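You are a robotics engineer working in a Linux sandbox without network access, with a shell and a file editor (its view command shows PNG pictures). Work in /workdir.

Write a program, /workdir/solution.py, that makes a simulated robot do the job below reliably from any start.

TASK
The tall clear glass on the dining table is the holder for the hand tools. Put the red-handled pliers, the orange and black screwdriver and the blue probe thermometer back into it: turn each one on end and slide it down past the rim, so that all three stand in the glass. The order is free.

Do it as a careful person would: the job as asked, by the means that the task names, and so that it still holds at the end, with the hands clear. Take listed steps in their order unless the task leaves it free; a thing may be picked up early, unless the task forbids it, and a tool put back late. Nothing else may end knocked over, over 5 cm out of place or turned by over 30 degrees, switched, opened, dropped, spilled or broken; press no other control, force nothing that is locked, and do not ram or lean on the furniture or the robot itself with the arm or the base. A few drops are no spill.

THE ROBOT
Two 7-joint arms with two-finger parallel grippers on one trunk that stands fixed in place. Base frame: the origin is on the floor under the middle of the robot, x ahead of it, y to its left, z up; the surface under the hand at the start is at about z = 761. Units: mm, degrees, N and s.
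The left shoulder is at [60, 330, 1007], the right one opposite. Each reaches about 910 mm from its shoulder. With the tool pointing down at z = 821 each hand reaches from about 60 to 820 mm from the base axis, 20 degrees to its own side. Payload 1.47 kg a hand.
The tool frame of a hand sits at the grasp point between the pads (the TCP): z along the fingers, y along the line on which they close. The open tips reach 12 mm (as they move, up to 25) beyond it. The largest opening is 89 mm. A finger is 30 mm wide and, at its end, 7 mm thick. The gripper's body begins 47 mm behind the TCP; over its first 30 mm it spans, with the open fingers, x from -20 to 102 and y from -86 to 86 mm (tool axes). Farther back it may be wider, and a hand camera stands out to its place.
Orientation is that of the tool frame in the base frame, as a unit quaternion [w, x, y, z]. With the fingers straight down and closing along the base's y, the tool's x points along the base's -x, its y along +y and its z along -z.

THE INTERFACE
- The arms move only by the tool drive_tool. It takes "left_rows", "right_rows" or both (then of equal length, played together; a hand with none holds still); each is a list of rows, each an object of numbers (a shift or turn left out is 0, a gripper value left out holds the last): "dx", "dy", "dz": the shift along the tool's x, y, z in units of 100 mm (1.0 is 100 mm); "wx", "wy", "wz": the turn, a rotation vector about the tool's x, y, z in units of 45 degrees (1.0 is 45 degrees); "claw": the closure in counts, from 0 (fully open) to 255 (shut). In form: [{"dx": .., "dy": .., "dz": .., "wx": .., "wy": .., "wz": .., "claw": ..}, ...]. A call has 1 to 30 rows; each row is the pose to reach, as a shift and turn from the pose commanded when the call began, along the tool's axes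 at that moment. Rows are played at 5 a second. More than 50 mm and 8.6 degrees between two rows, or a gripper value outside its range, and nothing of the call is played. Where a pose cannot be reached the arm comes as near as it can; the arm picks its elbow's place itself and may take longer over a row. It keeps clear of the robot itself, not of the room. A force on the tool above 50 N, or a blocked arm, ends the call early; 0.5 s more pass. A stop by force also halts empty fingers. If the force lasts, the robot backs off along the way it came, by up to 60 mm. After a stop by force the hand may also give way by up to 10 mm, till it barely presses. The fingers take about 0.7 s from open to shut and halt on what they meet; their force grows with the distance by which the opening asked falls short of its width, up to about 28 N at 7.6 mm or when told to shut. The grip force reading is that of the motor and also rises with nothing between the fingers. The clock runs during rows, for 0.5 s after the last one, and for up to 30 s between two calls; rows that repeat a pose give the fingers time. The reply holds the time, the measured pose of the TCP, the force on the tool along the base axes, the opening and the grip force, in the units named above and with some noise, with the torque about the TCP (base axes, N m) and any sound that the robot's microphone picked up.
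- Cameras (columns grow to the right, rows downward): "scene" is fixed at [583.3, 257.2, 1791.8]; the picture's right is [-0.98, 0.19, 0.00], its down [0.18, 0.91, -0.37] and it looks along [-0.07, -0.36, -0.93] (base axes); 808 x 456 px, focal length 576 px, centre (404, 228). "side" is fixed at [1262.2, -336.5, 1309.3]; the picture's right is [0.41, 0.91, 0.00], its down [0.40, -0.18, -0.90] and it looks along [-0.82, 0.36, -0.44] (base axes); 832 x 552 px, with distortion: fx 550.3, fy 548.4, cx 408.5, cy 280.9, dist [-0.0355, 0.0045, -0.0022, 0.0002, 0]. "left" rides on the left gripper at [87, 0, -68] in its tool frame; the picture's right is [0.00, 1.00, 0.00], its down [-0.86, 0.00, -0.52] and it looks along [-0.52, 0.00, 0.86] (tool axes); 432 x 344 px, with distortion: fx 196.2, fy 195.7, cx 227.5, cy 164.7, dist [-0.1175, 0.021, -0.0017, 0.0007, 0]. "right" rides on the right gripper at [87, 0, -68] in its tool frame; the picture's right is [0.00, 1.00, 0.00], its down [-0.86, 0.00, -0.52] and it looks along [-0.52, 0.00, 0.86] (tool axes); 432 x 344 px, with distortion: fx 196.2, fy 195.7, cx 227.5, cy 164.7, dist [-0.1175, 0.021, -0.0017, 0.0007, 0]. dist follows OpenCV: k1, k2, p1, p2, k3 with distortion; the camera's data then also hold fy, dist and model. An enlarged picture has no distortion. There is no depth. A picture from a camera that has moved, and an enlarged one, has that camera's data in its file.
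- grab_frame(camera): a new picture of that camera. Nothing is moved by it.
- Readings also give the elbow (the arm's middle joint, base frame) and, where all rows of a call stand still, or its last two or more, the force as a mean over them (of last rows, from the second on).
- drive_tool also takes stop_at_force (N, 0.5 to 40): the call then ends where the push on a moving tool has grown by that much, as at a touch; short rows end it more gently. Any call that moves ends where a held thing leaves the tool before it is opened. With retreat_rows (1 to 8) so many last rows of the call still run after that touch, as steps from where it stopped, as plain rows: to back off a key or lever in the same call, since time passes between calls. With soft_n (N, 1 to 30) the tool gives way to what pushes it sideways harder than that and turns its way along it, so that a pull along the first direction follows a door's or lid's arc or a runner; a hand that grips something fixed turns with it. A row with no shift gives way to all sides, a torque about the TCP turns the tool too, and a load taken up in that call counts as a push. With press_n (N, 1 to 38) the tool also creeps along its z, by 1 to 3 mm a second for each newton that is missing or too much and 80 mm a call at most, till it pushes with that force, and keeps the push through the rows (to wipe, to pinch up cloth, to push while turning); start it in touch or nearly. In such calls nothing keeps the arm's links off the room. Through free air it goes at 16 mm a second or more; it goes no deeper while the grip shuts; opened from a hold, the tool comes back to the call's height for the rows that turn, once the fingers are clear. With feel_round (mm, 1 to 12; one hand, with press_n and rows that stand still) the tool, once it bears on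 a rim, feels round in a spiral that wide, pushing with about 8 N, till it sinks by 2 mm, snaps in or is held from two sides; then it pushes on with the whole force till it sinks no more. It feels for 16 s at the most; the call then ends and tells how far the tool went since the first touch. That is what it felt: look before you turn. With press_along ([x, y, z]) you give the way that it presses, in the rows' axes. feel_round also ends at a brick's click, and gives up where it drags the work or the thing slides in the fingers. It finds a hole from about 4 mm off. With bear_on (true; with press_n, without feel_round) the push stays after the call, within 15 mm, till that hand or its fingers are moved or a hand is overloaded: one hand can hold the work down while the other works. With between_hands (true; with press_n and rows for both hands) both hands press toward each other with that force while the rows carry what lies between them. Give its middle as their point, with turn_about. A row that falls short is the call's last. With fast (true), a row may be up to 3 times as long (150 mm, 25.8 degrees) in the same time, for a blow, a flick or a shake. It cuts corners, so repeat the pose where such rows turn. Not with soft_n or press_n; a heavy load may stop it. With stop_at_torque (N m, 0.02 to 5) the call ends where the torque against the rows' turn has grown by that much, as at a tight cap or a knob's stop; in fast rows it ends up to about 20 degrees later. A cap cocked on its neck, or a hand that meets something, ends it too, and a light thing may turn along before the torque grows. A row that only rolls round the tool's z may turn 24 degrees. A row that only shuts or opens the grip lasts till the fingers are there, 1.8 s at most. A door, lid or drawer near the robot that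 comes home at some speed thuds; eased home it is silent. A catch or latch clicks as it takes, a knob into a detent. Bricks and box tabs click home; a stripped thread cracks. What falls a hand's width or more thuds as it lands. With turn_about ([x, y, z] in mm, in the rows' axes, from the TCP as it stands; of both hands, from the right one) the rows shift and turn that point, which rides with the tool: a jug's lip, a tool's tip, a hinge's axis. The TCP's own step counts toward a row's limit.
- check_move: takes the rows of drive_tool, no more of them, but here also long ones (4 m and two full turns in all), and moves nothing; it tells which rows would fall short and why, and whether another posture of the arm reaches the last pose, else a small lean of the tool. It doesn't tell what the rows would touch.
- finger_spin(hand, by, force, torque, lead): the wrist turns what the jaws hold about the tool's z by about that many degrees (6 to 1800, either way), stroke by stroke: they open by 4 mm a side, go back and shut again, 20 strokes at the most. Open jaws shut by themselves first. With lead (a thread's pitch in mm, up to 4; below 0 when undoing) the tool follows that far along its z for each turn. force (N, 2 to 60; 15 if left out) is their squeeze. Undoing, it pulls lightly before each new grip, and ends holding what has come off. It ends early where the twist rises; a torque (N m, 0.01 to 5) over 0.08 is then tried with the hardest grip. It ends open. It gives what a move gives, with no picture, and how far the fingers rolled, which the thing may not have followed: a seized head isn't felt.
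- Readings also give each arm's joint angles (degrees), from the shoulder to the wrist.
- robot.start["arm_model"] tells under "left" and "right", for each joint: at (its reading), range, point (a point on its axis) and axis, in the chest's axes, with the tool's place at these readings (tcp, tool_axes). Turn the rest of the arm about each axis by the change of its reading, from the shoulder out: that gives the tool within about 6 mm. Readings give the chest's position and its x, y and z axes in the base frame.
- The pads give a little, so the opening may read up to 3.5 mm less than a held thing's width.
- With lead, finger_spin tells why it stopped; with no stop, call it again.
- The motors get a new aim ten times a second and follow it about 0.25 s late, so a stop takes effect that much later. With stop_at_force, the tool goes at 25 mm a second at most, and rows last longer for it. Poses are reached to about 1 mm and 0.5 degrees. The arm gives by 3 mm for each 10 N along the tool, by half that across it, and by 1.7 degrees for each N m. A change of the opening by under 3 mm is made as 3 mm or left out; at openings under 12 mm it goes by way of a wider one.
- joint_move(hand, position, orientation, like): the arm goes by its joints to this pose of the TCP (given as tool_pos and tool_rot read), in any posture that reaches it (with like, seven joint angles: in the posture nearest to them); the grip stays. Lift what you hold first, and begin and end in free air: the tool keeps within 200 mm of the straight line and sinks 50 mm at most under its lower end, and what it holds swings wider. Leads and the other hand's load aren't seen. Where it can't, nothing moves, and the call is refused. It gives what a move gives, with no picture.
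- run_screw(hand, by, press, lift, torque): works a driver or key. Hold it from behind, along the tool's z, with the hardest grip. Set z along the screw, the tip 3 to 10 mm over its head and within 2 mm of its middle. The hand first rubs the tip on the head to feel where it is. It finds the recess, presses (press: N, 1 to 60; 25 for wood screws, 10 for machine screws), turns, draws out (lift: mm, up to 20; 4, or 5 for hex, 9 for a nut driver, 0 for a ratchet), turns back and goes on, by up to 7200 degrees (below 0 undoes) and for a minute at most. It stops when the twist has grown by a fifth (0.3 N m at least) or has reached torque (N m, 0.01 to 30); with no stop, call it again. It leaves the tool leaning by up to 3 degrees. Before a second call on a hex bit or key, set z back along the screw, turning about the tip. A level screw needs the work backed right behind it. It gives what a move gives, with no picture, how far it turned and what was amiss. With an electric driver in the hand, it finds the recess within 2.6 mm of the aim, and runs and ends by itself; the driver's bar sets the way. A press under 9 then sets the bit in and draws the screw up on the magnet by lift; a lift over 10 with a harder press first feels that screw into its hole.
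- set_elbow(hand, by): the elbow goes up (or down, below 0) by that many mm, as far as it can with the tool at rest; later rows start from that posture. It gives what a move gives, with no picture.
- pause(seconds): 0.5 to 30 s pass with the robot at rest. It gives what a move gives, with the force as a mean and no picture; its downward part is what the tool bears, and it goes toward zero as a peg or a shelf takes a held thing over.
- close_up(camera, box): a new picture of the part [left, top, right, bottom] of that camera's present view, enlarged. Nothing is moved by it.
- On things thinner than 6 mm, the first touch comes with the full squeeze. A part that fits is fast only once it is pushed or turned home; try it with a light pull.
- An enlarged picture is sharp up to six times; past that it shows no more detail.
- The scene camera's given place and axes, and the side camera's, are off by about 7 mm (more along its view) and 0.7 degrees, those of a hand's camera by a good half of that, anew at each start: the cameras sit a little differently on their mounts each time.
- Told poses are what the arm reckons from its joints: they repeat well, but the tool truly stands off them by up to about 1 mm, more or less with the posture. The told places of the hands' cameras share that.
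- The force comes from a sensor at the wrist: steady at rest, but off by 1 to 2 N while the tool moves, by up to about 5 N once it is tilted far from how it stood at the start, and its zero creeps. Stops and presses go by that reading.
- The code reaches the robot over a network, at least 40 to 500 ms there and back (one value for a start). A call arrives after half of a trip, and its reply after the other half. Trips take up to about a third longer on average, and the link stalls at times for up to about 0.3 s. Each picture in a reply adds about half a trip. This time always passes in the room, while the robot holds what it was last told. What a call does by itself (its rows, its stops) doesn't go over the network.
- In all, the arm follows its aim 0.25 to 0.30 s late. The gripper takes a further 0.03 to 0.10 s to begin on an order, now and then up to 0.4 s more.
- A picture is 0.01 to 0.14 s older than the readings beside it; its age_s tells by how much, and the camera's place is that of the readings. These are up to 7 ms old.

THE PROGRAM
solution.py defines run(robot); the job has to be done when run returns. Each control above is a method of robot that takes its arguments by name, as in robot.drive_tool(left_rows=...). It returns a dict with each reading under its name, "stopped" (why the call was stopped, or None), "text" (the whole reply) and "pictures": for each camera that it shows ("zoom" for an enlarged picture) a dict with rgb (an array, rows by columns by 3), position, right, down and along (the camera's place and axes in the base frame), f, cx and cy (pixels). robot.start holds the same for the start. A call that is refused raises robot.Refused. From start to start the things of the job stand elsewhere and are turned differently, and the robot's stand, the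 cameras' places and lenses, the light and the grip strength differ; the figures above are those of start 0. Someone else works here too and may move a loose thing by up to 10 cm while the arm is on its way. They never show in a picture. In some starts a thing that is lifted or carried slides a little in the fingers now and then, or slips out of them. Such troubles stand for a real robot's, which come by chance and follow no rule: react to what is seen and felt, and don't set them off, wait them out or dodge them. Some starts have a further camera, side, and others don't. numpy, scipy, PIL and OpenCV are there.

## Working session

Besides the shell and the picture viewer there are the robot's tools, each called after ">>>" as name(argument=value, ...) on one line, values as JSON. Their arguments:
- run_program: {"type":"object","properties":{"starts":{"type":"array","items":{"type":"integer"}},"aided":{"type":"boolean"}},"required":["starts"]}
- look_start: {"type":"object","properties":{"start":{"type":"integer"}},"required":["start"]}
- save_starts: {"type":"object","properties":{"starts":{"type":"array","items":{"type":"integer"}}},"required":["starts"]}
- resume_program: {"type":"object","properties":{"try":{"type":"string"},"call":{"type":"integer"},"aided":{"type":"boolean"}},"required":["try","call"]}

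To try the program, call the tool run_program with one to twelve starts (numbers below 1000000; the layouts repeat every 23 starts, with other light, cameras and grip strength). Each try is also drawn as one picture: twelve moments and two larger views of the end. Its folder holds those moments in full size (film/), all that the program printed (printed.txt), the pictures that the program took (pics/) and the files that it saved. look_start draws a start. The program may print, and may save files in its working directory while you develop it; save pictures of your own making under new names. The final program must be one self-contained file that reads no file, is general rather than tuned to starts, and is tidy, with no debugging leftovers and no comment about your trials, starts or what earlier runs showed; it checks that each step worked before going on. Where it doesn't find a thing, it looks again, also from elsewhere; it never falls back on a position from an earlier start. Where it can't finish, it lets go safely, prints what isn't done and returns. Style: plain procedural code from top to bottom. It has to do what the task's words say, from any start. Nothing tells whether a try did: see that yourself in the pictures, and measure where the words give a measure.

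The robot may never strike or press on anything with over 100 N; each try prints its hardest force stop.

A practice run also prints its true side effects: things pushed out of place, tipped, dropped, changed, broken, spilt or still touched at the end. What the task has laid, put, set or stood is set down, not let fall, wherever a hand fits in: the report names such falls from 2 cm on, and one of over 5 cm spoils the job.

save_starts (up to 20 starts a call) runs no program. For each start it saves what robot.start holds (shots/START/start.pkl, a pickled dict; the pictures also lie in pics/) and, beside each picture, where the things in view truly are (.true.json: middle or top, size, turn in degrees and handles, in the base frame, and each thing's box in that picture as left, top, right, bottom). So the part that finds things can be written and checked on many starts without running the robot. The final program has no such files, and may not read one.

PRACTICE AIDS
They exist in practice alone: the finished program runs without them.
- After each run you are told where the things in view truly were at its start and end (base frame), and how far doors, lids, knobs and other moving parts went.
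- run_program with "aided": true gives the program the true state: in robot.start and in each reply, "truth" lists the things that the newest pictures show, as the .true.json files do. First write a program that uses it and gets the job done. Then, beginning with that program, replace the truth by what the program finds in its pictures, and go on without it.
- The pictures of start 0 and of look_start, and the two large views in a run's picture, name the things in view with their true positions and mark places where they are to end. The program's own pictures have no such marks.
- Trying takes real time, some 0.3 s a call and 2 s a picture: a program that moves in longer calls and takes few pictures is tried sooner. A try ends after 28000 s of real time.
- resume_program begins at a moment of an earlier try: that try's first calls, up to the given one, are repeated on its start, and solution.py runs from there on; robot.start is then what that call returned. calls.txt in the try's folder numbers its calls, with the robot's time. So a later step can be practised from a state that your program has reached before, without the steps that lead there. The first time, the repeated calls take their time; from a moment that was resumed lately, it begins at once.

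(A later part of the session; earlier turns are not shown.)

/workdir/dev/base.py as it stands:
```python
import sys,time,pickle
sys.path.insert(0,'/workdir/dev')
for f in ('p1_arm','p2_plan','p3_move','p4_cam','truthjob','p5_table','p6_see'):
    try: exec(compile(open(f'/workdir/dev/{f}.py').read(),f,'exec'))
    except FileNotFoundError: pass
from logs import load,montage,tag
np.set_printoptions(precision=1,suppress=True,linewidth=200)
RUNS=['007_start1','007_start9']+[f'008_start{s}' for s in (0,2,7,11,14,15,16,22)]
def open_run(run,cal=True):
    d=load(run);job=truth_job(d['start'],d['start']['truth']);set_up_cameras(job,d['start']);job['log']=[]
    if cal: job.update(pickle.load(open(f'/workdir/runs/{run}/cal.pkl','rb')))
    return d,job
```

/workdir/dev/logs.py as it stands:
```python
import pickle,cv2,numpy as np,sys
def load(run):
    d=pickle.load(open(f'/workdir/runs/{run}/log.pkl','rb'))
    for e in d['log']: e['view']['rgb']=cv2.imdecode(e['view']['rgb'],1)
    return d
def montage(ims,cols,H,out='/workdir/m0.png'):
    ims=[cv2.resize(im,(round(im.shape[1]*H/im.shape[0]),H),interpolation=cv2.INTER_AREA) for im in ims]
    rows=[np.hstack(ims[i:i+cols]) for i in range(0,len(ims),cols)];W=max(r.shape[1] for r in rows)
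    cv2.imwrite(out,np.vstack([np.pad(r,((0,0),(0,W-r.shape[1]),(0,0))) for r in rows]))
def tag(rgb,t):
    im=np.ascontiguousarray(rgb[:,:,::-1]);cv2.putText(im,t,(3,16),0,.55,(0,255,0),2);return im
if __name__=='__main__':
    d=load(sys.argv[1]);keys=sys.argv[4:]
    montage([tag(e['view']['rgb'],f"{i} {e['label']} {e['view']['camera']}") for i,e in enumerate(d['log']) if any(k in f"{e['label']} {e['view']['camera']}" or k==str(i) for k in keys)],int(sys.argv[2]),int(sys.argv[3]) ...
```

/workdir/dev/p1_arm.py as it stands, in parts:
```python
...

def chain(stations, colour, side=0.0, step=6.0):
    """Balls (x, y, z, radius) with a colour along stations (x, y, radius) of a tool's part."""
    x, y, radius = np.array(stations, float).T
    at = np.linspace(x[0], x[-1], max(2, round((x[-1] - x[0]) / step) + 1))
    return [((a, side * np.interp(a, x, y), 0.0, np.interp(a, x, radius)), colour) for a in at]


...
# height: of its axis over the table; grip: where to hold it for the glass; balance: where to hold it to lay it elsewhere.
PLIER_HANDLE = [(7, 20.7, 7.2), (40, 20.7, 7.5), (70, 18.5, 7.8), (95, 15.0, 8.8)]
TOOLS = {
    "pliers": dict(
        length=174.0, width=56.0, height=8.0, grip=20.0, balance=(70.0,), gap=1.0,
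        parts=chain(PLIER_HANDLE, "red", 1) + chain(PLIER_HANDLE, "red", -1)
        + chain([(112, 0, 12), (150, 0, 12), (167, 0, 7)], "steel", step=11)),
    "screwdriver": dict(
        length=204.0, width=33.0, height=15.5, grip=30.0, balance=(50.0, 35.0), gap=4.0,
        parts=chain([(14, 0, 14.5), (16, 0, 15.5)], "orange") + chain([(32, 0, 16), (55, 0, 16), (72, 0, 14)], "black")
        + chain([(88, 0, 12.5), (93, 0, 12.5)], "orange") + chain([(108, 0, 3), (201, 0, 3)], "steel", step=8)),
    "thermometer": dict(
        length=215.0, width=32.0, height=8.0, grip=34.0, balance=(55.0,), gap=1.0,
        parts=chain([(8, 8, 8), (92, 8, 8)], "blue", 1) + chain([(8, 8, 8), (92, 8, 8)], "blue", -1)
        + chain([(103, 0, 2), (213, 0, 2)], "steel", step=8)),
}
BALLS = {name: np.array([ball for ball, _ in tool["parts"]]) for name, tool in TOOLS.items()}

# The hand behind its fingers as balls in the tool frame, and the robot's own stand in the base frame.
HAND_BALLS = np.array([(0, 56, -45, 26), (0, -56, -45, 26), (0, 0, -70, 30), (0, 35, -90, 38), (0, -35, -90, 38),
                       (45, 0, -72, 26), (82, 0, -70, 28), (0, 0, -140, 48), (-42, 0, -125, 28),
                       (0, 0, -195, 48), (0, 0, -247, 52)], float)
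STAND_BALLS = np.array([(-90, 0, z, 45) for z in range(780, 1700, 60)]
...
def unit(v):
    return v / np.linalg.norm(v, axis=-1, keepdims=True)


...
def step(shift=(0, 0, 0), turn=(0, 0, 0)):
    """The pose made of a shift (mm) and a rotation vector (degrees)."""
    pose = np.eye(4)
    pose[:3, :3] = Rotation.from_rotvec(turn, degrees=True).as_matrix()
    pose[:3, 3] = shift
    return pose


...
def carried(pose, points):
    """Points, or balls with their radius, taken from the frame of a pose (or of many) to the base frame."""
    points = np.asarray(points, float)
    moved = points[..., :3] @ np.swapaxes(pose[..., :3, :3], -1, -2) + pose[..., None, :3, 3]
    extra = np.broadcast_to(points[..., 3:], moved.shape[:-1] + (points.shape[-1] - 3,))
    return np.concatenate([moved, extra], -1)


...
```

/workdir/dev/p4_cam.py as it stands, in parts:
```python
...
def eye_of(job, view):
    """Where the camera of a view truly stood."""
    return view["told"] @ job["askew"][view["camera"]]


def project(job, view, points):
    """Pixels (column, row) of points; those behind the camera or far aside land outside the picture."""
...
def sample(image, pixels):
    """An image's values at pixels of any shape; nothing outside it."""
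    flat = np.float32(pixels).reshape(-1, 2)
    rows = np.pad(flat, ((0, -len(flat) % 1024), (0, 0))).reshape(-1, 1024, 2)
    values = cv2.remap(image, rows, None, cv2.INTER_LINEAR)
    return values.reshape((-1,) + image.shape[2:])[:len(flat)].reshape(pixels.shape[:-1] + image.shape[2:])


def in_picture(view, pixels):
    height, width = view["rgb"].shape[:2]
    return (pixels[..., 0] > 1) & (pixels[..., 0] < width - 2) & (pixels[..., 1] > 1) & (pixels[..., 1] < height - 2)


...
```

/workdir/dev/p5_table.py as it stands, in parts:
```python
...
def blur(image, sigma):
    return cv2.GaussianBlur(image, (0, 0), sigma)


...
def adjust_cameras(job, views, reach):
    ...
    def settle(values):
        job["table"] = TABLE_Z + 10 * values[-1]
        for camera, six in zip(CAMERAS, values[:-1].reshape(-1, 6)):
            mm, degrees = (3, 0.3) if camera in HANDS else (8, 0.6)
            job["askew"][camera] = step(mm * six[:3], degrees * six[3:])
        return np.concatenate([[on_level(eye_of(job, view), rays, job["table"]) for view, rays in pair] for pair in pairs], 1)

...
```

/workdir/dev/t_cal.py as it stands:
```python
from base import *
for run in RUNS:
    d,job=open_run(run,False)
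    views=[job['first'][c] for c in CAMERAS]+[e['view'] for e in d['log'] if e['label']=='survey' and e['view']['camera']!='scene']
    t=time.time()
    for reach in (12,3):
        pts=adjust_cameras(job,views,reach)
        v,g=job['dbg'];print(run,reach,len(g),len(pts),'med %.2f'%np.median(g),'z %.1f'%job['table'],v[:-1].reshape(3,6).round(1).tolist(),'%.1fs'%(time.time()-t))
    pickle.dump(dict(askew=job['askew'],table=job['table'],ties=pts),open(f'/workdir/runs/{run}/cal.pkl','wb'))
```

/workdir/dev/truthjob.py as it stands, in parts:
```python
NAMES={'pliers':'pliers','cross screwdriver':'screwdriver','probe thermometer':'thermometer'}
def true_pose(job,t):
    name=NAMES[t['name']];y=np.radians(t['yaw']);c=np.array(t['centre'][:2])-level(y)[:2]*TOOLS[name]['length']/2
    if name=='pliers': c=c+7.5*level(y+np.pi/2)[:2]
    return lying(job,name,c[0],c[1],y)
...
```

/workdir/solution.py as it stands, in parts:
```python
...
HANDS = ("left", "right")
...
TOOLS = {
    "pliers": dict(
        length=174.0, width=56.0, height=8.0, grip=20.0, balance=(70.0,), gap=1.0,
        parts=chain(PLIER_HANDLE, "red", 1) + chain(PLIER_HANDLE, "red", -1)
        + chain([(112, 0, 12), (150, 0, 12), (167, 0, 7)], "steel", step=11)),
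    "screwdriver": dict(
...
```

```bash
cd /workdir/dev && python3 - <<'E'
import re
s=open('p5_table.py').read()
s=s.replace("""            mm, degrees = (3, 0.3) if camera in HANDS else (8, 0.6)
            job["askew"][camera] = step(mm * six[:3], degrees * six[3:])""","""            usual = np.array([5, 5, 12, 0.6, 0.6, 0.6]) * (0.5 if camera in HANDS else 1)
            job["askew"][camera] = step(*(usual * six).reshape(2, 3))""")
open('p5_table.py','w').write(s)
E
python3 t_cal.py >/dev/null; cat > t_col.py <<'E'
from base import *
import colorsys
for run in RUNS:
    d,job=open_run(run)
    for e in d['log']:
        if e['label']!='survey' : continue
        v=e['view'];out=[]
        px=project(job,v,np.column_stack([job['ties']]));px=px[in_picture(v,px)]
        cloth=np.median(sample(v['rgb'],px),0)
        tr={NAMES[t['name']]:true_pose(job,t) for t in d['start']['truth'] if t['name'] in NAMES}
        for name,col in (('pliers','red'),('screwdriver','orange'),('screwdriver','black'),('thermometer','blue')):
            b=np.array([b for b,c in TOOLS[name]['parts'] if c==col]);px=project(job,v,carried(tr[name],b));px=px[in_picture(v,px)]
            if len(px): c=np.median(sample(v['rgb'],px),0);out.append(f"{col} {np.int32(c)} h{360*colorsys.rgb_to_hsv(*c/255)[0]:.0f} s{colorsys.rgb_to_hsv(*c/255)[1]:.2f}")
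        print(run[4:],v['camera'],np.int32(cloth),'|'.join(out))
E
python3 t_col.py
```

```text
start1 left [211 208 194] red [161  80  74] h4 s0.54|orange [238 171 130] h23 s0.45|black [94 94 91] h60 s0.03|blue [ 91 155 197] h204 s0.54
start1 right [209 202 192] red [144  69  67] h2 s0.53|orange [212 136  96] h21 s0.55|black [76 73 71] h27 s0.07|blue [ 87 138 174] h205 s0.50
start1 left [197 194 181] red [149  68  63] h3 s0.58|orange [188 136 104] h23 s0.44|black [88 88 85] h70 s0.03|blue [ 76 140 182] h204 s0.58
start1 right [187 182 172] red [142  68  65] h2 s0.54|orange [191 118  81] h20 s0.58|black [63 60 57] h25 s0.09|blue [ 79 125 158] h205 s0.50
start1 scene [185 176 160] red [146  57  52] h3 s0.64|orange [159 114  88] h22 s0.45|black [81 76 72] h27 s0.11|blue [ 89 137 168] h204 s0.47
start9 left [190 185 173] red [139  66  64] h2 s0.54|orange [209 137  94] h22 s0.55|black [63 62 59] h37 s0.06|blue [ 63 120 162] h206 s0.61
start9 right [190 196 183] red [153  77  74] h2 s0.52|orange [185 115  75] h22 s0.60|black [55 56 50] h70 s0.11|blue [ 92 143 178] h205 s0.48
start9 left [189 187 175] red [145  66  62] h3 s0.57|orange [157  98  64] h22 s0.59|black [56 56 53] h60 s0.05|blue [ 64 118 158] h206 s0.59
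start9 right [204 208 196] red [163  84  81] h2 s0.50|orange [174 111  73] h23 s0.58|black [49 50 45] h71 s0.11|blue [109 159 194] h204 s0.44
start9 scene [189 188 174] red [152  66  62] h3 s0.59|orange [173 120  91] h21 s0.47|black [59 57 54] h33 s0.09|blue [ 75 119 149] h204 s0.49
start0 left [225 216 199] red [180  82  75] h4 s0.58|orange [240 156 102] h23 s0.57|black [74 67 62] h26 s0.16|blue [ 84 141 179] h204 s0.53
start0 right [150 147 135] red [115  53  49] h4 s0.57|orange [122  80  54] h23 s0.56|black [40 38 36] h33 s0.11|blue [ 53  89 115] h205 s0.54
start0 left [236 224 206] red [180  87  80] h4 s0.56|orange [240 150  96] h22 s0.60|black [84 79 72] h34 s0.14|blue [ 83 147 187] h203 s0.56
start0 right [173 172 159] red [127  63  58] h4 s0.54|orange [128  89  64] h24 s0.50|black [56 54 51] h36 s0.09|blue [ 73 116 145] h204 s0.50
start0 scene [205 201 188] red [176  78  74] h2 s0.58|orange [171 100  64] h20 s0.63|black [69 68 64] h44 s0.08|blue [ 83 140 179] h205 s0.54
start2 left [196 192 182] red [160  71  67] h2 s0.58|orange [214 139  93] h23 s0.56|black [65 63 60] h36 s0.08|blue [ 87 141 184] h206 s0.53
start2 right [223 212 202] red [177  82  79] h2 s0.55|orange [177 127  94] h23 s0.47|black [72 67 65] h21 s0.10|blue [ 97 153 194] h205 s0.50
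start2 left [178 175 165] red [137  63  61] h2 s0.56|orange [214 139  94] h22 s0.56|black [62 60 58] h33 s0.07|blue [ 65 118 160] h206 s0.59
start2 right [234 224 213] red [180  88  86] h1 s0.52|orange [175 126 100] h21 s0.43|black [153 139 132] h20 s0.13|blue [100 154 194] h206 s0.48
start2 scene [176 180 178] red [159  76  77] h359 s0.52|orange [134  94  73] h20 s0.46|black [64 66 68] h213 s0.07|blue [111 155 195] h209 s0.43
start7 left [211 196 170] red [162  65  55] h6 s0.66|orange [184 118  76] h24 s0.59|black [82 75 66] h33 s0.20|blue [ 87 141 167] h199 s0.48
start7 right [204 196 169] red [171  80  71] h6 s0.58|orange [152 105  72] h25 s0.52|black [72 64 55] h33 s0.24|blue [ 97 148 172] h199 s0.43
start7 left [192 179 156] red [151  63  54] h6 s0.64|orange [190 123  80] h23 s0.58|black [76 70 61] h38 s0.20|blue [ 77 132 159] h200 s0.51
start7 right [196 186 162] red [163  74  66] h5 s0.60|orange [140  95  65] h24 s0.54|black [69 63 54] h36 s0.22|blue [ 87 131 153] h200 s0.43
start7 scene [175 171 151] red [140  66  59] h5 s0.58|orange [137  85  53] h22 s0.61|black [61 58 51] h45 s0.16|blue [ 92 135 157] h200 s0.41
start11 left [175 158 138] red [191 180 168] h31 s0.12|orange [128  86  60] h23 s0.53|black [64 57 50] h30 s0.22|blue [226 218 214] h22 s0.06
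start11 right [224 211 178] red [135  57  47] h7 s0.65|orange [135  91  62] h24 s0.54|black [69 64 52] h42 s0.25|blue [ 87 136 157] h198 s0.44
start11 left [175 157 136] red [106  46  38] h7 s0.64|orange [132  87  60] h23 s0.55|black [65 58 51] h28 s0.21|blue [ 56  96 121] h203 s0.54
start11 right [224 210 178] red [139  56  48] h5 s0.65|orange [147  96  63] h24 s0.57|black [76 68 58] h35 s0.24|blue [120 157 172] h198 s0.30
start11 scene [215 197 166] red [149  56  47] h5 s0.69|orange [150  97  64] h23 s0.57|black [87 77 65] h33 s0.25|blue [ 93 134 154] h199 s0.40
start14 left [231 214 191] red [195  86  78] h4 s0.60|orange [178 134 100] h26 s0.44|black [101  94  87] h31 s0.13|blue [ 84 138 175] h204 s0.52
start14 right [210 190 171] red [162  72  65] h4 s0.60|orange [203 130  94] h20 s0.54|black [81 75 70] h30 s0.14|blue [ 94 137 169] h205 s0.45
start14 left [223 205 182] red [175  76  69] h4 s0.61|orange [173 122  91] h23 s0.48|black [89 83 76] h32 s0.15|blue [ 73 124 159] h204 s0.54
start14 right [202 185 166] red [150  75  70] h3 s0.53|orange [202 126  88] h20 s0.56|black [80 74 69] h27 s0.14|blue [102 140 167] h205 s0.39
start14 scene [239 219 198] red [192  82  76] h3 s0.60|orange [167 104  74] h19 s0.55|black [97 87 81] h22 s0.17|blue [124 166 200] h206 s0.38
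start15 left [172 156 143] red [206 194 191] h10 s0.07|orange [198 118  79] h19 s0.60|black [62 56 52] h26 s0.17|blue [236 225 226] h352 s0.05
start15 right [220 201 177] red [129  61  53] h6 s0.59|orange [175  98  62] h19 s0.65|black [103  76  58] h24 s0.44|blue [ 77 116 140] h203 s0.45
start15 left [200 182 167] red [116  43  40] h2 s0.66|orange [234 142  97] h20 s0.59|black [82 74 70] h22 s0.15|blue [ 72 120 157] h206 s0.54
start15 right [236 214 189] red [161  67  59] h5 s0.63|orange [219 129  79] h21 s0.64|black [74 63 54] h28 s0.26|blue [ 97 142 165] h201 s0.41
start15 scene [209 193 174] red [136  55  49] h4 s0.64|orange [233 144  97] h21 s0.58|black [76 69 63] h28 s0.17|blue [116 147 170] h205 s0.32
start16 left [179 172 157] red [126  49  42] h5 s0.67|orange [193 122  82] h22 s0.58|black [69 69 64] h54 s0.07|blue [ 65 111 144] h205 s0.55
start16 right [177 168 152] red [133  57  51] h4 s0.61|orange [169  97  55] h22 s0.67|black [67 62 57] h29 s0.16|blue [ 67 105 131] h205 s0.49
start16 left [166 160 147] red [26 25 22] h43 s0.13|orange [202 131  89] h22 s0.56|black [66 65 63] h50 s0.05|blue [ 59 104 135] h204 s0.56
start16 right [167 158 141] red [133 128 116] h42 s0.12|orange [157  89  57] h19 s0.64|black [61 56 51] h31 s0.17|blue [ 67 106 132] h204 s0.49
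start16 scene [168 164 156] red [172 170 169] h24 s0.01|orange [186 123  90] h21 s0.52|black [61 60 57] h52 s0.07|blue [102 130 155] h208 s0.34
start22 left [170 171 168] red [131  61  62] h359 s0.53|orange [232 173 137] h23 s0.41|black [85 88 92] h212 s0.08|blue [ 78 136 184] h207 s0.58
start22 right [181 179 174] red [142  65  65] h0 s0.54|orange [216 150 113] h21 s0.48|black [86 88 89] h197 s0.04|blue [ 75 135 184] h207 s0.59
start22 left [168 170 167] red [128  60  60] h0 s0.53|orange [200 147 118] h21 s0.41|black [83 86 90] h214 s0.08|blue [ 77 142 192] h206 s0.60
start22 right [194 192 187] red [124  56  55] h1 s0.56|orange [171 111  81] h20 s0.52|black [83 80 81] h330 s0.04|blue [ 79 134 179] h207 s0.56
start22 scene [176 177 172] red [134  60  59] h1 s0.56|orange [153 108  84] h21 s0.45|black [77 80 81] h202 s0.05|blue [ 77 132 177] h207 s0.56
```

```bash
cd /workdir/dev && cat > t_col2.py <<'E'
from base import *
ims=[]
for run in RUNS[:9]:
    d,job=open_run(run)
    H=np.zeros((100,140))
    for e in d['log']:
        v=e['view']
        if v['camera']=='side': continue
        f=job['first'][v['camera']];px=project(job,f,job['ties']);cloth=np.median(sample(f['rgb'],px[in_picture(f,px)]),0)
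        hsv=cv2.cvtColor(np.float32(v['rgb']/cloth),cv2.COLOR_RGB2HSV)
        m=hsv[...,2]>0.25
        H+=np.histogram2d(hsv[...,1][m],(hsv[...,0][m]+20)%360,[np.linspace(0,1,101),np.linspace(0,70,141)])[0]
    im=cv2.applyColorMap(np.uint8(np.clip(np.log(H+1)*28,0,255)),cv2.COLORMAP_JET);im=cv2.resize(im,None,fx=4,fy=4,interpolation=0)
    for h in range(-20,50,10): cv2.putText(im,str(h),((h+20)*8,395),0,.4,(255,255,255));im[:,(h+20)*8]=255
    for s in range(2,10,2): im[s*40]=255
    ims.append(im)
montage(ims,3,400)
E
python3 t_col2.py
```

```text
(no output)
```

View /workdir/m0.png

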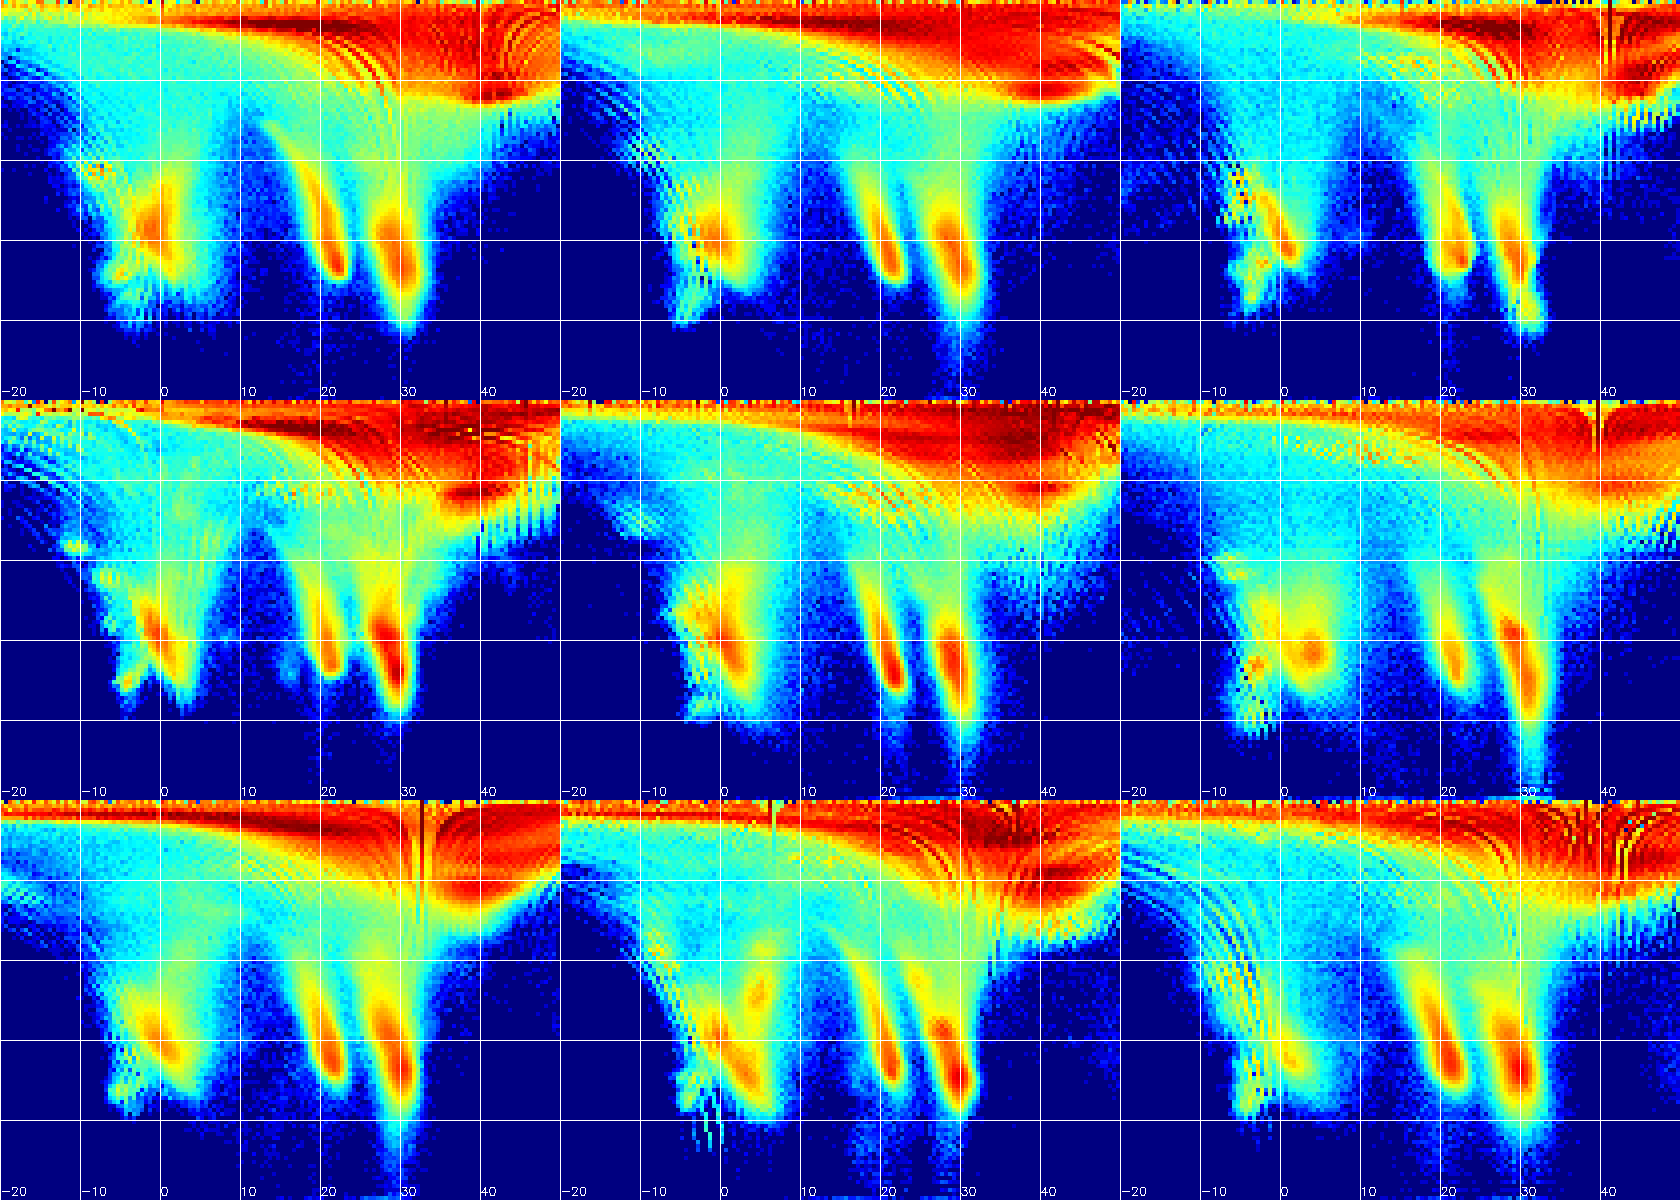

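```bash
cd /workdir/dev && cat > p6_see.py <<'E'


# ---------------------------------------------------------------- seeing the tools

def ramp(value, low, high):
    return np.clip((value - low) / (high - low), 0, 1)


def colours(job, view):
    """How much each pixel of a view looks like each of COLOURS."""
    if "colours" not in view:
        balanced = blur(np.float32(view["rgb"] / job["white"][view["camera"]]), 0.6)
        hue, strength, value = cv2.split(cv2.cvtColor(balanced, cv2.COLOR_RGB2HSV))
        hue = (hue + 90) % 360 - 90 - 14 * (strength - 0.6)
        vivid = ramp(strength, 0.2, 0.42) * ramp(value, 0.1, 0.2)
        view["colours"] = np.float32(np.dstack([
            vivid * ramp(abs(hue - 1), 10, 6), vivid * ramp(abs(hue - 18.5), 7, 4.5), vivid * ramp(abs(hue - 208), 24, 14),
            ramp(value, 0.62, 0.42) * ramp(strength, 0.35, 0.2)]))
    return view["colours"]


def colour_at(job, view, points, which):
    """How much points look like their colours (indices, along the last axis but one of the points)."""
    values = sample(colours(job, view), project(job, view, points))
    return values[..., np.arange(len(which)), which]


def outline(balls, axis, eye):
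    """Points on the outline of balls as seen from an eye, with their outward directions and their balls' numbers."""
    ahead = unit(balls[:, :3] - eye)
    across = unit(np.cross(ahead, axis + 1e-6))
    angles = np.arange(8)[:, None, None] * np.pi / 4
    outward = (np.cos(angles) * across + np.sin(angles) * np.cross(across, ahead)).reshape(-1, 3)
    which = np.tile(np.arange(len(balls)), 8)
    ranges = np.linalg.norm(balls[:, :3] - eye, axis=1)
    points = balls[which, :3] + outward * (balls[:, 3] / np.sqrt(1 - np.minimum(balls[:, 3] / ranges, 0.9) ** 2))[which, None]
    free = np.ones(len(points), bool)
    for beyond, margin in ((0, -0.3), (3, 1.5)):
        cosines = unit(points + beyond * outward - eye) @ ahead.T
        free &= (ranges * np.sqrt(np.maximum(1 - cosines ** 2, 0)) - balls[:, 3]).min(1) > margin
    return points[free], outward[free], which[free]


def edge_offsets(job, view, name, pose, reach):
    """A tool's outline in a view, how far outward its colour's edge is seen from each point, and how plainly."""
    points, outward, which = outline(carried(pose, BALLS[name]), pose[:3, 0], eye_of(job, view)[:3, 3])
    paint = PAINTS[name][which]
    keep = paint >= 0
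    points, outward, paint = points[keep], outward[keep], paint[keep]
    steps = np.arange(-reach - 4, reach + 4.1, 0.5)
    profile = colour_at(job, view, points + steps[:, None, None] * outward, paint)
    fall = -5 * ndimage.gaussian_filter1d(profile, 2.0, axis=0, order=1)[8:-8]
    fall *= in_picture(view, project(job, view, points + (reach + 3) * outward))
    steps = steps[8:-8, None]
    best = steps[(fall * np.exp(-(steps / reach) ** 2)).argmax(0), 0]
    near = np.maximum(fall, 0) ** 2 * (abs(steps - best) < 2.1) + 1e-9 * (steps == best)
    plain = ramp((fall * (steps == best)).sum(0), 0.2, 0.6) * np.where(paint == COLOURS.index("black"), 0.4, 1)
    return points, outward, (near * steps).sum(0) / near.sum(0), plain


def fit_tool(job, views, name, guess, leeway, pivot=50.0):
    """The pose near a guess that best fits a tool's outline in the views, and the share of outline found in each view.

    leeway tells how far the guess may be off: shifts (mm) and turns (degrees) in the tool's axes, about a pivot on its axis.
    Each camera may stand a little off, too.
    """
    middle, change, shares = step((pivot, 0, 0)), np.zeros(6), []
    for reach in (12, 12, 8, 8, 5, 4, 3, 3):
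        centre = guess @ middle @ step(change[:3], change[3:])
        pose = centre @ np.linalg.inv(middle)
        found = [edge_offsets(job, view, name, pose, reach) for view in views]
        rows = np.zeros((sum(len(edges[0]) for edges in found), 6 + 3 * len(views)))
        first = 0
        for k, (points, outward, _, _) in enumerate(found):
            lever = np.radians(np.cross(points - centre[:3, 3], outward)) @ centre[:3, :3]
            rows[first:first + len(points), :6] = np.hstack([outward @ guess[:3, :3], lever])
            rows[first:first + len(points), 6 + 3 * k:9 + 3 * k] = outward
            first += len(points)
        offsets, plain = (np.concatenate([edges[k] for edges in found]) for k in (2, 3))
        prior = np.concatenate([leeway, np.full(3 * len(views), 1.0)]) ** -2.0
        values = np.zeros(len(prior))
        for scale in (reach, reach / 2, reach / 3, reach / 4):
            weights = 0.4 * plain / (1 + ((offsets - rows @ values) / scale) ** 2) ** 2
            pull = rows.T @ (weights * offsets) - prior * np.pad(change, (0, len(prior) - 6))
            values = np.linalg.solve(rows.T @ (weights[:, None] * rows) + np.diag(prior), pull)
        change += values[:6]
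    agree = plain * (abs(offsets - rows @ values) < 1.5)
    shares = [part.mean() if len(part) else 0.0 for part in np.split(agree, np.cumsum([len(edges[0]) for edges in found])[:-1])]
    return guess @ middle @ step(change[:3], change[3:]) @ np.linalg.inv(middle), np.array(shares)
E
python3 - <<'E'
s=open('/workdir/dev/p1_arm.py').read()
s=s.replace('''def chain(stations, colour, side=0.0, step=6.0):
    """Balls (x, y, z, radius) with a colour along stations (x, y, radius) of a tool's part."""
    x, y, radius = np.array(stations, float).T
    at = np.linspace(x[0], x[-1], max(2, round((x[-1] - x[0]) / step) + 1))
    return [((a, side * np.interp(a, x, y), 0.0, np.interp(a, x, radius)), colour) for a in at]
''','''def chain(stations, colour, step=6.0):
    """Balls (x, y, z, radius) with a colour along the stations of a tool's part, and their mirror images in y and z."""
    x, y, z, radius = np.array(stations, float).T
    at = np.linspace(x[0], x[-1], max(2, round((x[-1] - x[0]) / step) + 1))
    return [((a, left * np.interp(a, x, y), low * np.interp(a, x, z), np.interp(a, x, radius)), colour)
            for left in (1, -1)[:1 + y.any()] for low in (1, -1)[:1 + z.any()] for a in at]
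''')
a=s.index('PLIER_HANDLE =');b=s.index('# The hand behind')
s=s[:a]+'''TOOLS = {
    "pliers": dict(
        length=174.0, width=56.0, height=8.0, grip=20.0, balance=(70.0,), gap=1.0,
        parts=chain([(7, 20.7, 0, 7.2), (40, 20.7, 0, 7.5), (70, 18.5, 0, 7.8), (95, 15.0, 0, 8.8)], "red")
        + chain([(112, 0, 0, 12), (150, 0, 0, 12), (167, 0, 0, 7)], "steel", step=11)),
    "screwdriver": dict(
        length=204.0, width=33.0, height=15.5, grip=30.0, balance=(50.0, 35.0), gap=4.0,
        parts=chain([(14, 0, 0, 14.5), (16, 0, 0, 15.5)], "orange")
        + chain([(32, 0, 0, 16), (55, 0, 0, 16), (72, 0, 0, 14)], "black")
        + chain([(88, 0, 0, 12.5), (93, 0, 0, 12.5)], "orange") + chain([(108, 0, 0, 3), (201, 0, 0, 3)], "steel", step=8)),
    "thermometer": dict(
        length=215.0, width=32.0, height=8.0, grip=34.0, balance=(55.0,), gap=1.0,
        parts=chain([(4.5, 11.5, 3.5, 4.5), (95.5, 11.5, 3.5, 4.5)], "blue", step=5.5)
        + chain([(8, 0, 0, 8), (92, 0, 0, 8)], "blue", step=8) + chain([(103, 0, 0, 2), (213, 0, 0, 2)], "steel", step=8)),
}
COLOURS = ("red", "orange", "blue", "black")
BALLS = {name: np.array([ball for ball, _ in tool["parts"]]) for name, tool in TOOLS.items()}
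PAINTS = {name: np.array([COLOURS.index(c) if c in COLOURS else -1 for _, c in tool["parts"]]) for name, tool in TOOLS.items()}

'''+s[b:]
open('/workdir/dev/p1_arm.py','w').write(s)
E
cat >> base.py <<'E'
def whiten(job):
    job['white']={}
    for c in job['first']:
        f=job['first'][c];px=project(job,f,job['ties']);job['white'][c]=np.median(sample(f['rgb'],px[in_picture(f,px)]),0)
def truth_of(e): return {NAMES[t['name']]:t for t in e['now']['truth'] if t['name'] in NAMES}
def draw(job,v,name,pose,im=None,col=(0,255,0),S=2):
    if im is None: im=cv2.resize(np.ascontiguousarray(v['rgb'][:,:,::-1]),None,fx=S,fy=S,interpolation=cv2.INTER_CUBIC)
    p,_,_=outline(carried(pose,BALLS[name]),pose[:3,0],eye_of(job,v)[:3,3])
    for u in (project(job,v,p)+.5)*S: cv2.circle(im,(int(u[0]),int(u[1])),2,col,-1)
    return im
def groups(d,prefix):
    out=[]
    for e in d['log']:
        if e['label'].startswith(prefix) and e['view']['camera']!='side':
            if out and out[-1][-1]['now']['time_s']>e['now']['time_s']-3 and out[-1][-1]['label']==e['label']: out[-1].append(e)
            else: out.append([e])
    return out
E
cat > t_fit.py <<'E'
from base import *
ims=[]
for run in RUNS:
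    d,job=open_run(run);whiten(job)
    for g in groups(d,'hover'):
        name=g[0]['label'].split()[1]
        if name not in truth_of(g[0]): continue
        T=true_pose(job,truth_of(g[0])[name]);views=[e['view'] for e in g]
        out=[]
        for vs in (views[:1],views):
            t=time.time();P,sh=fit_tool(job,vs,name,T@step((4,-3,0),(0,0,3)),(30,30,1,2,1,20));D=np.linalg.inv(T)@P
            out.append(f"{(D@[50,0,0,1])[:3]-[50,0,0]} {Rotation.from_matrix(D[:3,:3]).as_rotvec(degrees=True)} {np.int32(sh*100)} {time.time()-t:.2f}s")
        print(run[4:],name[:5],' | '.join(out))
        if run=='008_start14': ims+=[draw(job,v,name,P) for v in views]
montage(ims,3,600)
E
python3 t_fit.py
```

```text
start1 plier [-1.3  1.9 -0.1] [-0.  -0.  -0.2] [70] 0.01s | [-1.1  1.7 -0. ] [-0.1 -0.1 -0.6] [72 60 31] 0.04s
start1 screw [-0.6 -1.8  0. ] [-0.   0.   0.1] [50] 0.01s | [-1.3 -1.9  0. ] [ 0.  -0.1 -0.2] [50 36 61] 0.03s
start1 screw [-0.5 -1.6 -0. ] [-0.  0. -1.] [58] 0.01s | [-1. -2. -0.] [ 0.  -0.1 -1.9] [59 30 57] 0.03s
start1 therm [ 2.1 -1.6  0.2] [ 0.  -0.   0.1] [95] 0.02s | [ 0.8 -1.3  0.3] [-0.5  0.2  0.2] [88 92 67] 0.05s
start9 plier [-1.1 -0.2  0.1] [-0.   0.1  0.2] [79] 0.01s | [ 1.1 -0.2  0.4] [ 0.   0.1 -0. ] [84 80 33] 0.03s
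start9 screw [-1.2 -0.2 -0. ] [ 0.  -0.   1.3] [53] 0.01s | [-1.4 -0.1  0.1] [ 0.  -0.   0.4] [54 26 25] 0.03s
start9 therm [-2.4  1.9  0.3] [-0.  -0.2 -0.1] [94] 0.02s | [-0.9  0.2  0.2] [ 0.1 -0.1 -0.1] [96 90 58] 0.05s
start0 plier [1.5 2.3 0.1] [ 0.1 -0.1 -0.7] [56] 0.01s | [1.7 1.4 0.1] [-0.4 -0.1 -1. ] [65 98 77] 0.03s
start0 screw [-3.9 -0.4 -0. ] [ 0. -0. -0.] [51] 0.01s | [-3.7 -0.   0. ] [ 0.  -0.1  0.6] [51 35 22] 0.03s
start0 therm [2.2 0.1 0.3] [ 0.  -0.1 -0.1] [93] 0.02s | [1.8 0.  0.4] [ 0.7 -0.1 -0. ] [95 90  0] 0.05s
start0 therm [-1.  -1.2  0.2] [ 0.   0.  -0.1] [91] 0.02s | [-1.1 -1.1  0.2] [-0.3  0.1  0.1] [92 67 86] 0.05s
start2 plier [1.7 0.6 0. ] [ 0.   0.1 -0. ] [76] 0.01s | [1.9 0.4 0.2] [-0.1  0.2 -0.2] [80 77 86] 0.03s
start2 screw [-2.9 -1.8 -0. ] [-0.   0.   0.6] [36] 0.01s | [-2.3 -1.4  0.1] [ 0.  -0.1  0.7] [35 27 35] 0.03s
start2 therm [ 0.  -0.3  0.2] [0.2 0.1 0.6] [93] 0.02s | [-0.  -0.3  0.2] [ 0.6 -0.   0.8] [95 87 32] 0.05s
start7 plier [1.6 0.6 0.1] [-0.   0.1  0.2] [81] 0.01s | [1.7 0.3 0.1] [0.2 0.  0.5] [81  5 82] 0.03s
start7 screw [ 0.7 -1.1 -0. ] [-0.   0.  -0.3] [48] 0.01s | [ 0.4 -0.9 -0. ] [-0.   0.  -0.4] [45 11 18] 0.03s
start7 screw [-1.3 -1.9 -0. ] [-0.   0.1  0.5] [56] 0.01s | [-2.  -1.5 -0. ] [-0.   0.1  0.5] [54 28  7] 0.03s
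start7 therm [ 2.4 -1.2  0.3] [-0.2 -0.2  0.1] [100] 0.02s | [ 0.8 -1.3  0.1] [-0.2 -0.2  0. ] [92 62 25] 0.05s
start11 plier [1.  1.1 0.1] [ 0.  -0.1  0.4] [60] 0.01s | [0.4 0.2 0.1] [ 0.3  0.  -0.3] [58 82 25] 0.03s
start11 screw [-2.7  1.  -0.1] [ 0.  -0.  -0.4] [56] 0.01s | [-2.9  0.1  0.1] [ 0.  -0.2 -0.9] [56 41 30] 0.03s
start11 screw [-2.   0.1 -0. ] [ 0.  -0.   0.5] [52] 0.01s | [-2.4 -0.9  0.2] [ 0.  -0.1 -0.2] [52 38 32] 0.03s
start11 therm [ 4.5 -0.6  0.4] [-0.1 -0.1 -0. ] [88] 0.02s | [ 1.3 -0.3 -0.2] [ 0.3 -0.1 -0.2] [81 67 50] 0.04s
start14 plier [ 2.4 -0.8  0.1] [ 0.1  0.1 -0.2] [72] 0.01s | [2.5 0.  0.3] [0.2 0.3 0.2] [75 80 22] 0.03s
start14 screw [-3.2 -0.3 -0. ] [-0.  0.  0.] [45] 0.01s | [-4.1 -1.6  0.5] [ 0.  -0.2 -1.8] [29 35 10] 0.03s
start14 screw [-1.4  0.6 -0. ] [ 0. -0.  1.] [48] 0.01s | [ 0.1  0.1 -0.1] [ 0.  -0.2  1.2] [44 21 32] 0.03s
start14 therm [ 0.  -3.   0.1] [-0.1 -0.   0.1] [90] 0.02s | [-0.3 -1.9  0.2] [0.8 0.1 0.1] [92 97 41] 0.05s
start15 plier [ 3.4 -0.6 -0. ] [-0.  -0.  -0.1] [71] 0.01s | [ 2.5 -0.9  0.1] [-0.3 -0.  -0.1] [72 55 80] 0.03s
start15 screw [-2.4 -1.5 -0. ] [ 0.  -0.   0.8] [62] 0.01s | [-3.9 -0.6  0.5] [-0.   0.2  1.4] [56 56 36] 0.03s
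start15 screw [-3.  -0.7 -0. ] [ 0.  -0.  -0.9] [59] 0.01s | [-3.7  0.1  0.4] [-0.   0.   0.2] [55 52 31] 0.03s
start15 therm [ 0.4 -1.3  0.2] [-0.   0.   0.5] [88] 0.02s | [ 0.  -1.8  0.2] [-0.6 -0.   0.5] [85 89 50] 0.05s
start16 plier [ 1.  -0.5  0.2] [ 0.  0. -0.] [86] 0.01s | [ 0.9 -0.7  0.3] [-0.3  0.   0.2] [89 59 66] 0.03s
start16 screw [-3.4  1.4 -0. ] [ 0.  -0.   0.1] [56] 0.01s | [-2.7  2.7  0.4] [ 0.  -0.1  1.6] [53 50 28] 0.03s
start16 screw [-4.5  0.1 -0. ] [ 0.  -0.   1.4] [60] 0.01s | [-2.1 -0.1  0.1] [ 0.  -0.2  0.9] [49 31 48] 0.03s
start16 therm [1.3 0.8 0.2] [0.1 0.  0.4] [92] 0.02s | [ 1.1 -0.8  0.4] [ 0.9 -0.1  0.5] [95 47 85] 0.04s
start22 plier [-1.4  0.8  0. ] [ 0.1 -0.   0.4] [91] 0.01s | [-1.2  0.9  0. ] [0.2 0.  0.4] [89 17 37] 0.03s
start22 screw [-4.2  1.1 -0. ] [ 0.  -0.  -0.4] [51] 0.01s | [-1.7  0.6 -0. ] [-0.   0.1  0.2] [40 62 38] 0.03s
start22 screw [-1.4 -0.3 -0. ] [ 0.  -0.   0.8] [54] 0.01s | [-1.7 -0.6  0. ] [ 0.  -0.   0.6] [55  0 47] 0.03s
start22 therm [-2.9 -1.1  0.2] [0.  0.  0.5] [93] 0.02s | [-2.6 -0.5  0.1] [0.9 0.  0.5] [95 51 96] 0.05s
start22 therm [-2.2  1.6  0.2] [ 0.   0.  -0.4] [95] 0.02s | [-1.7  1.   0.1] [ 0.2 -0.1 -0.4] [95 44 13] 0.05s
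```

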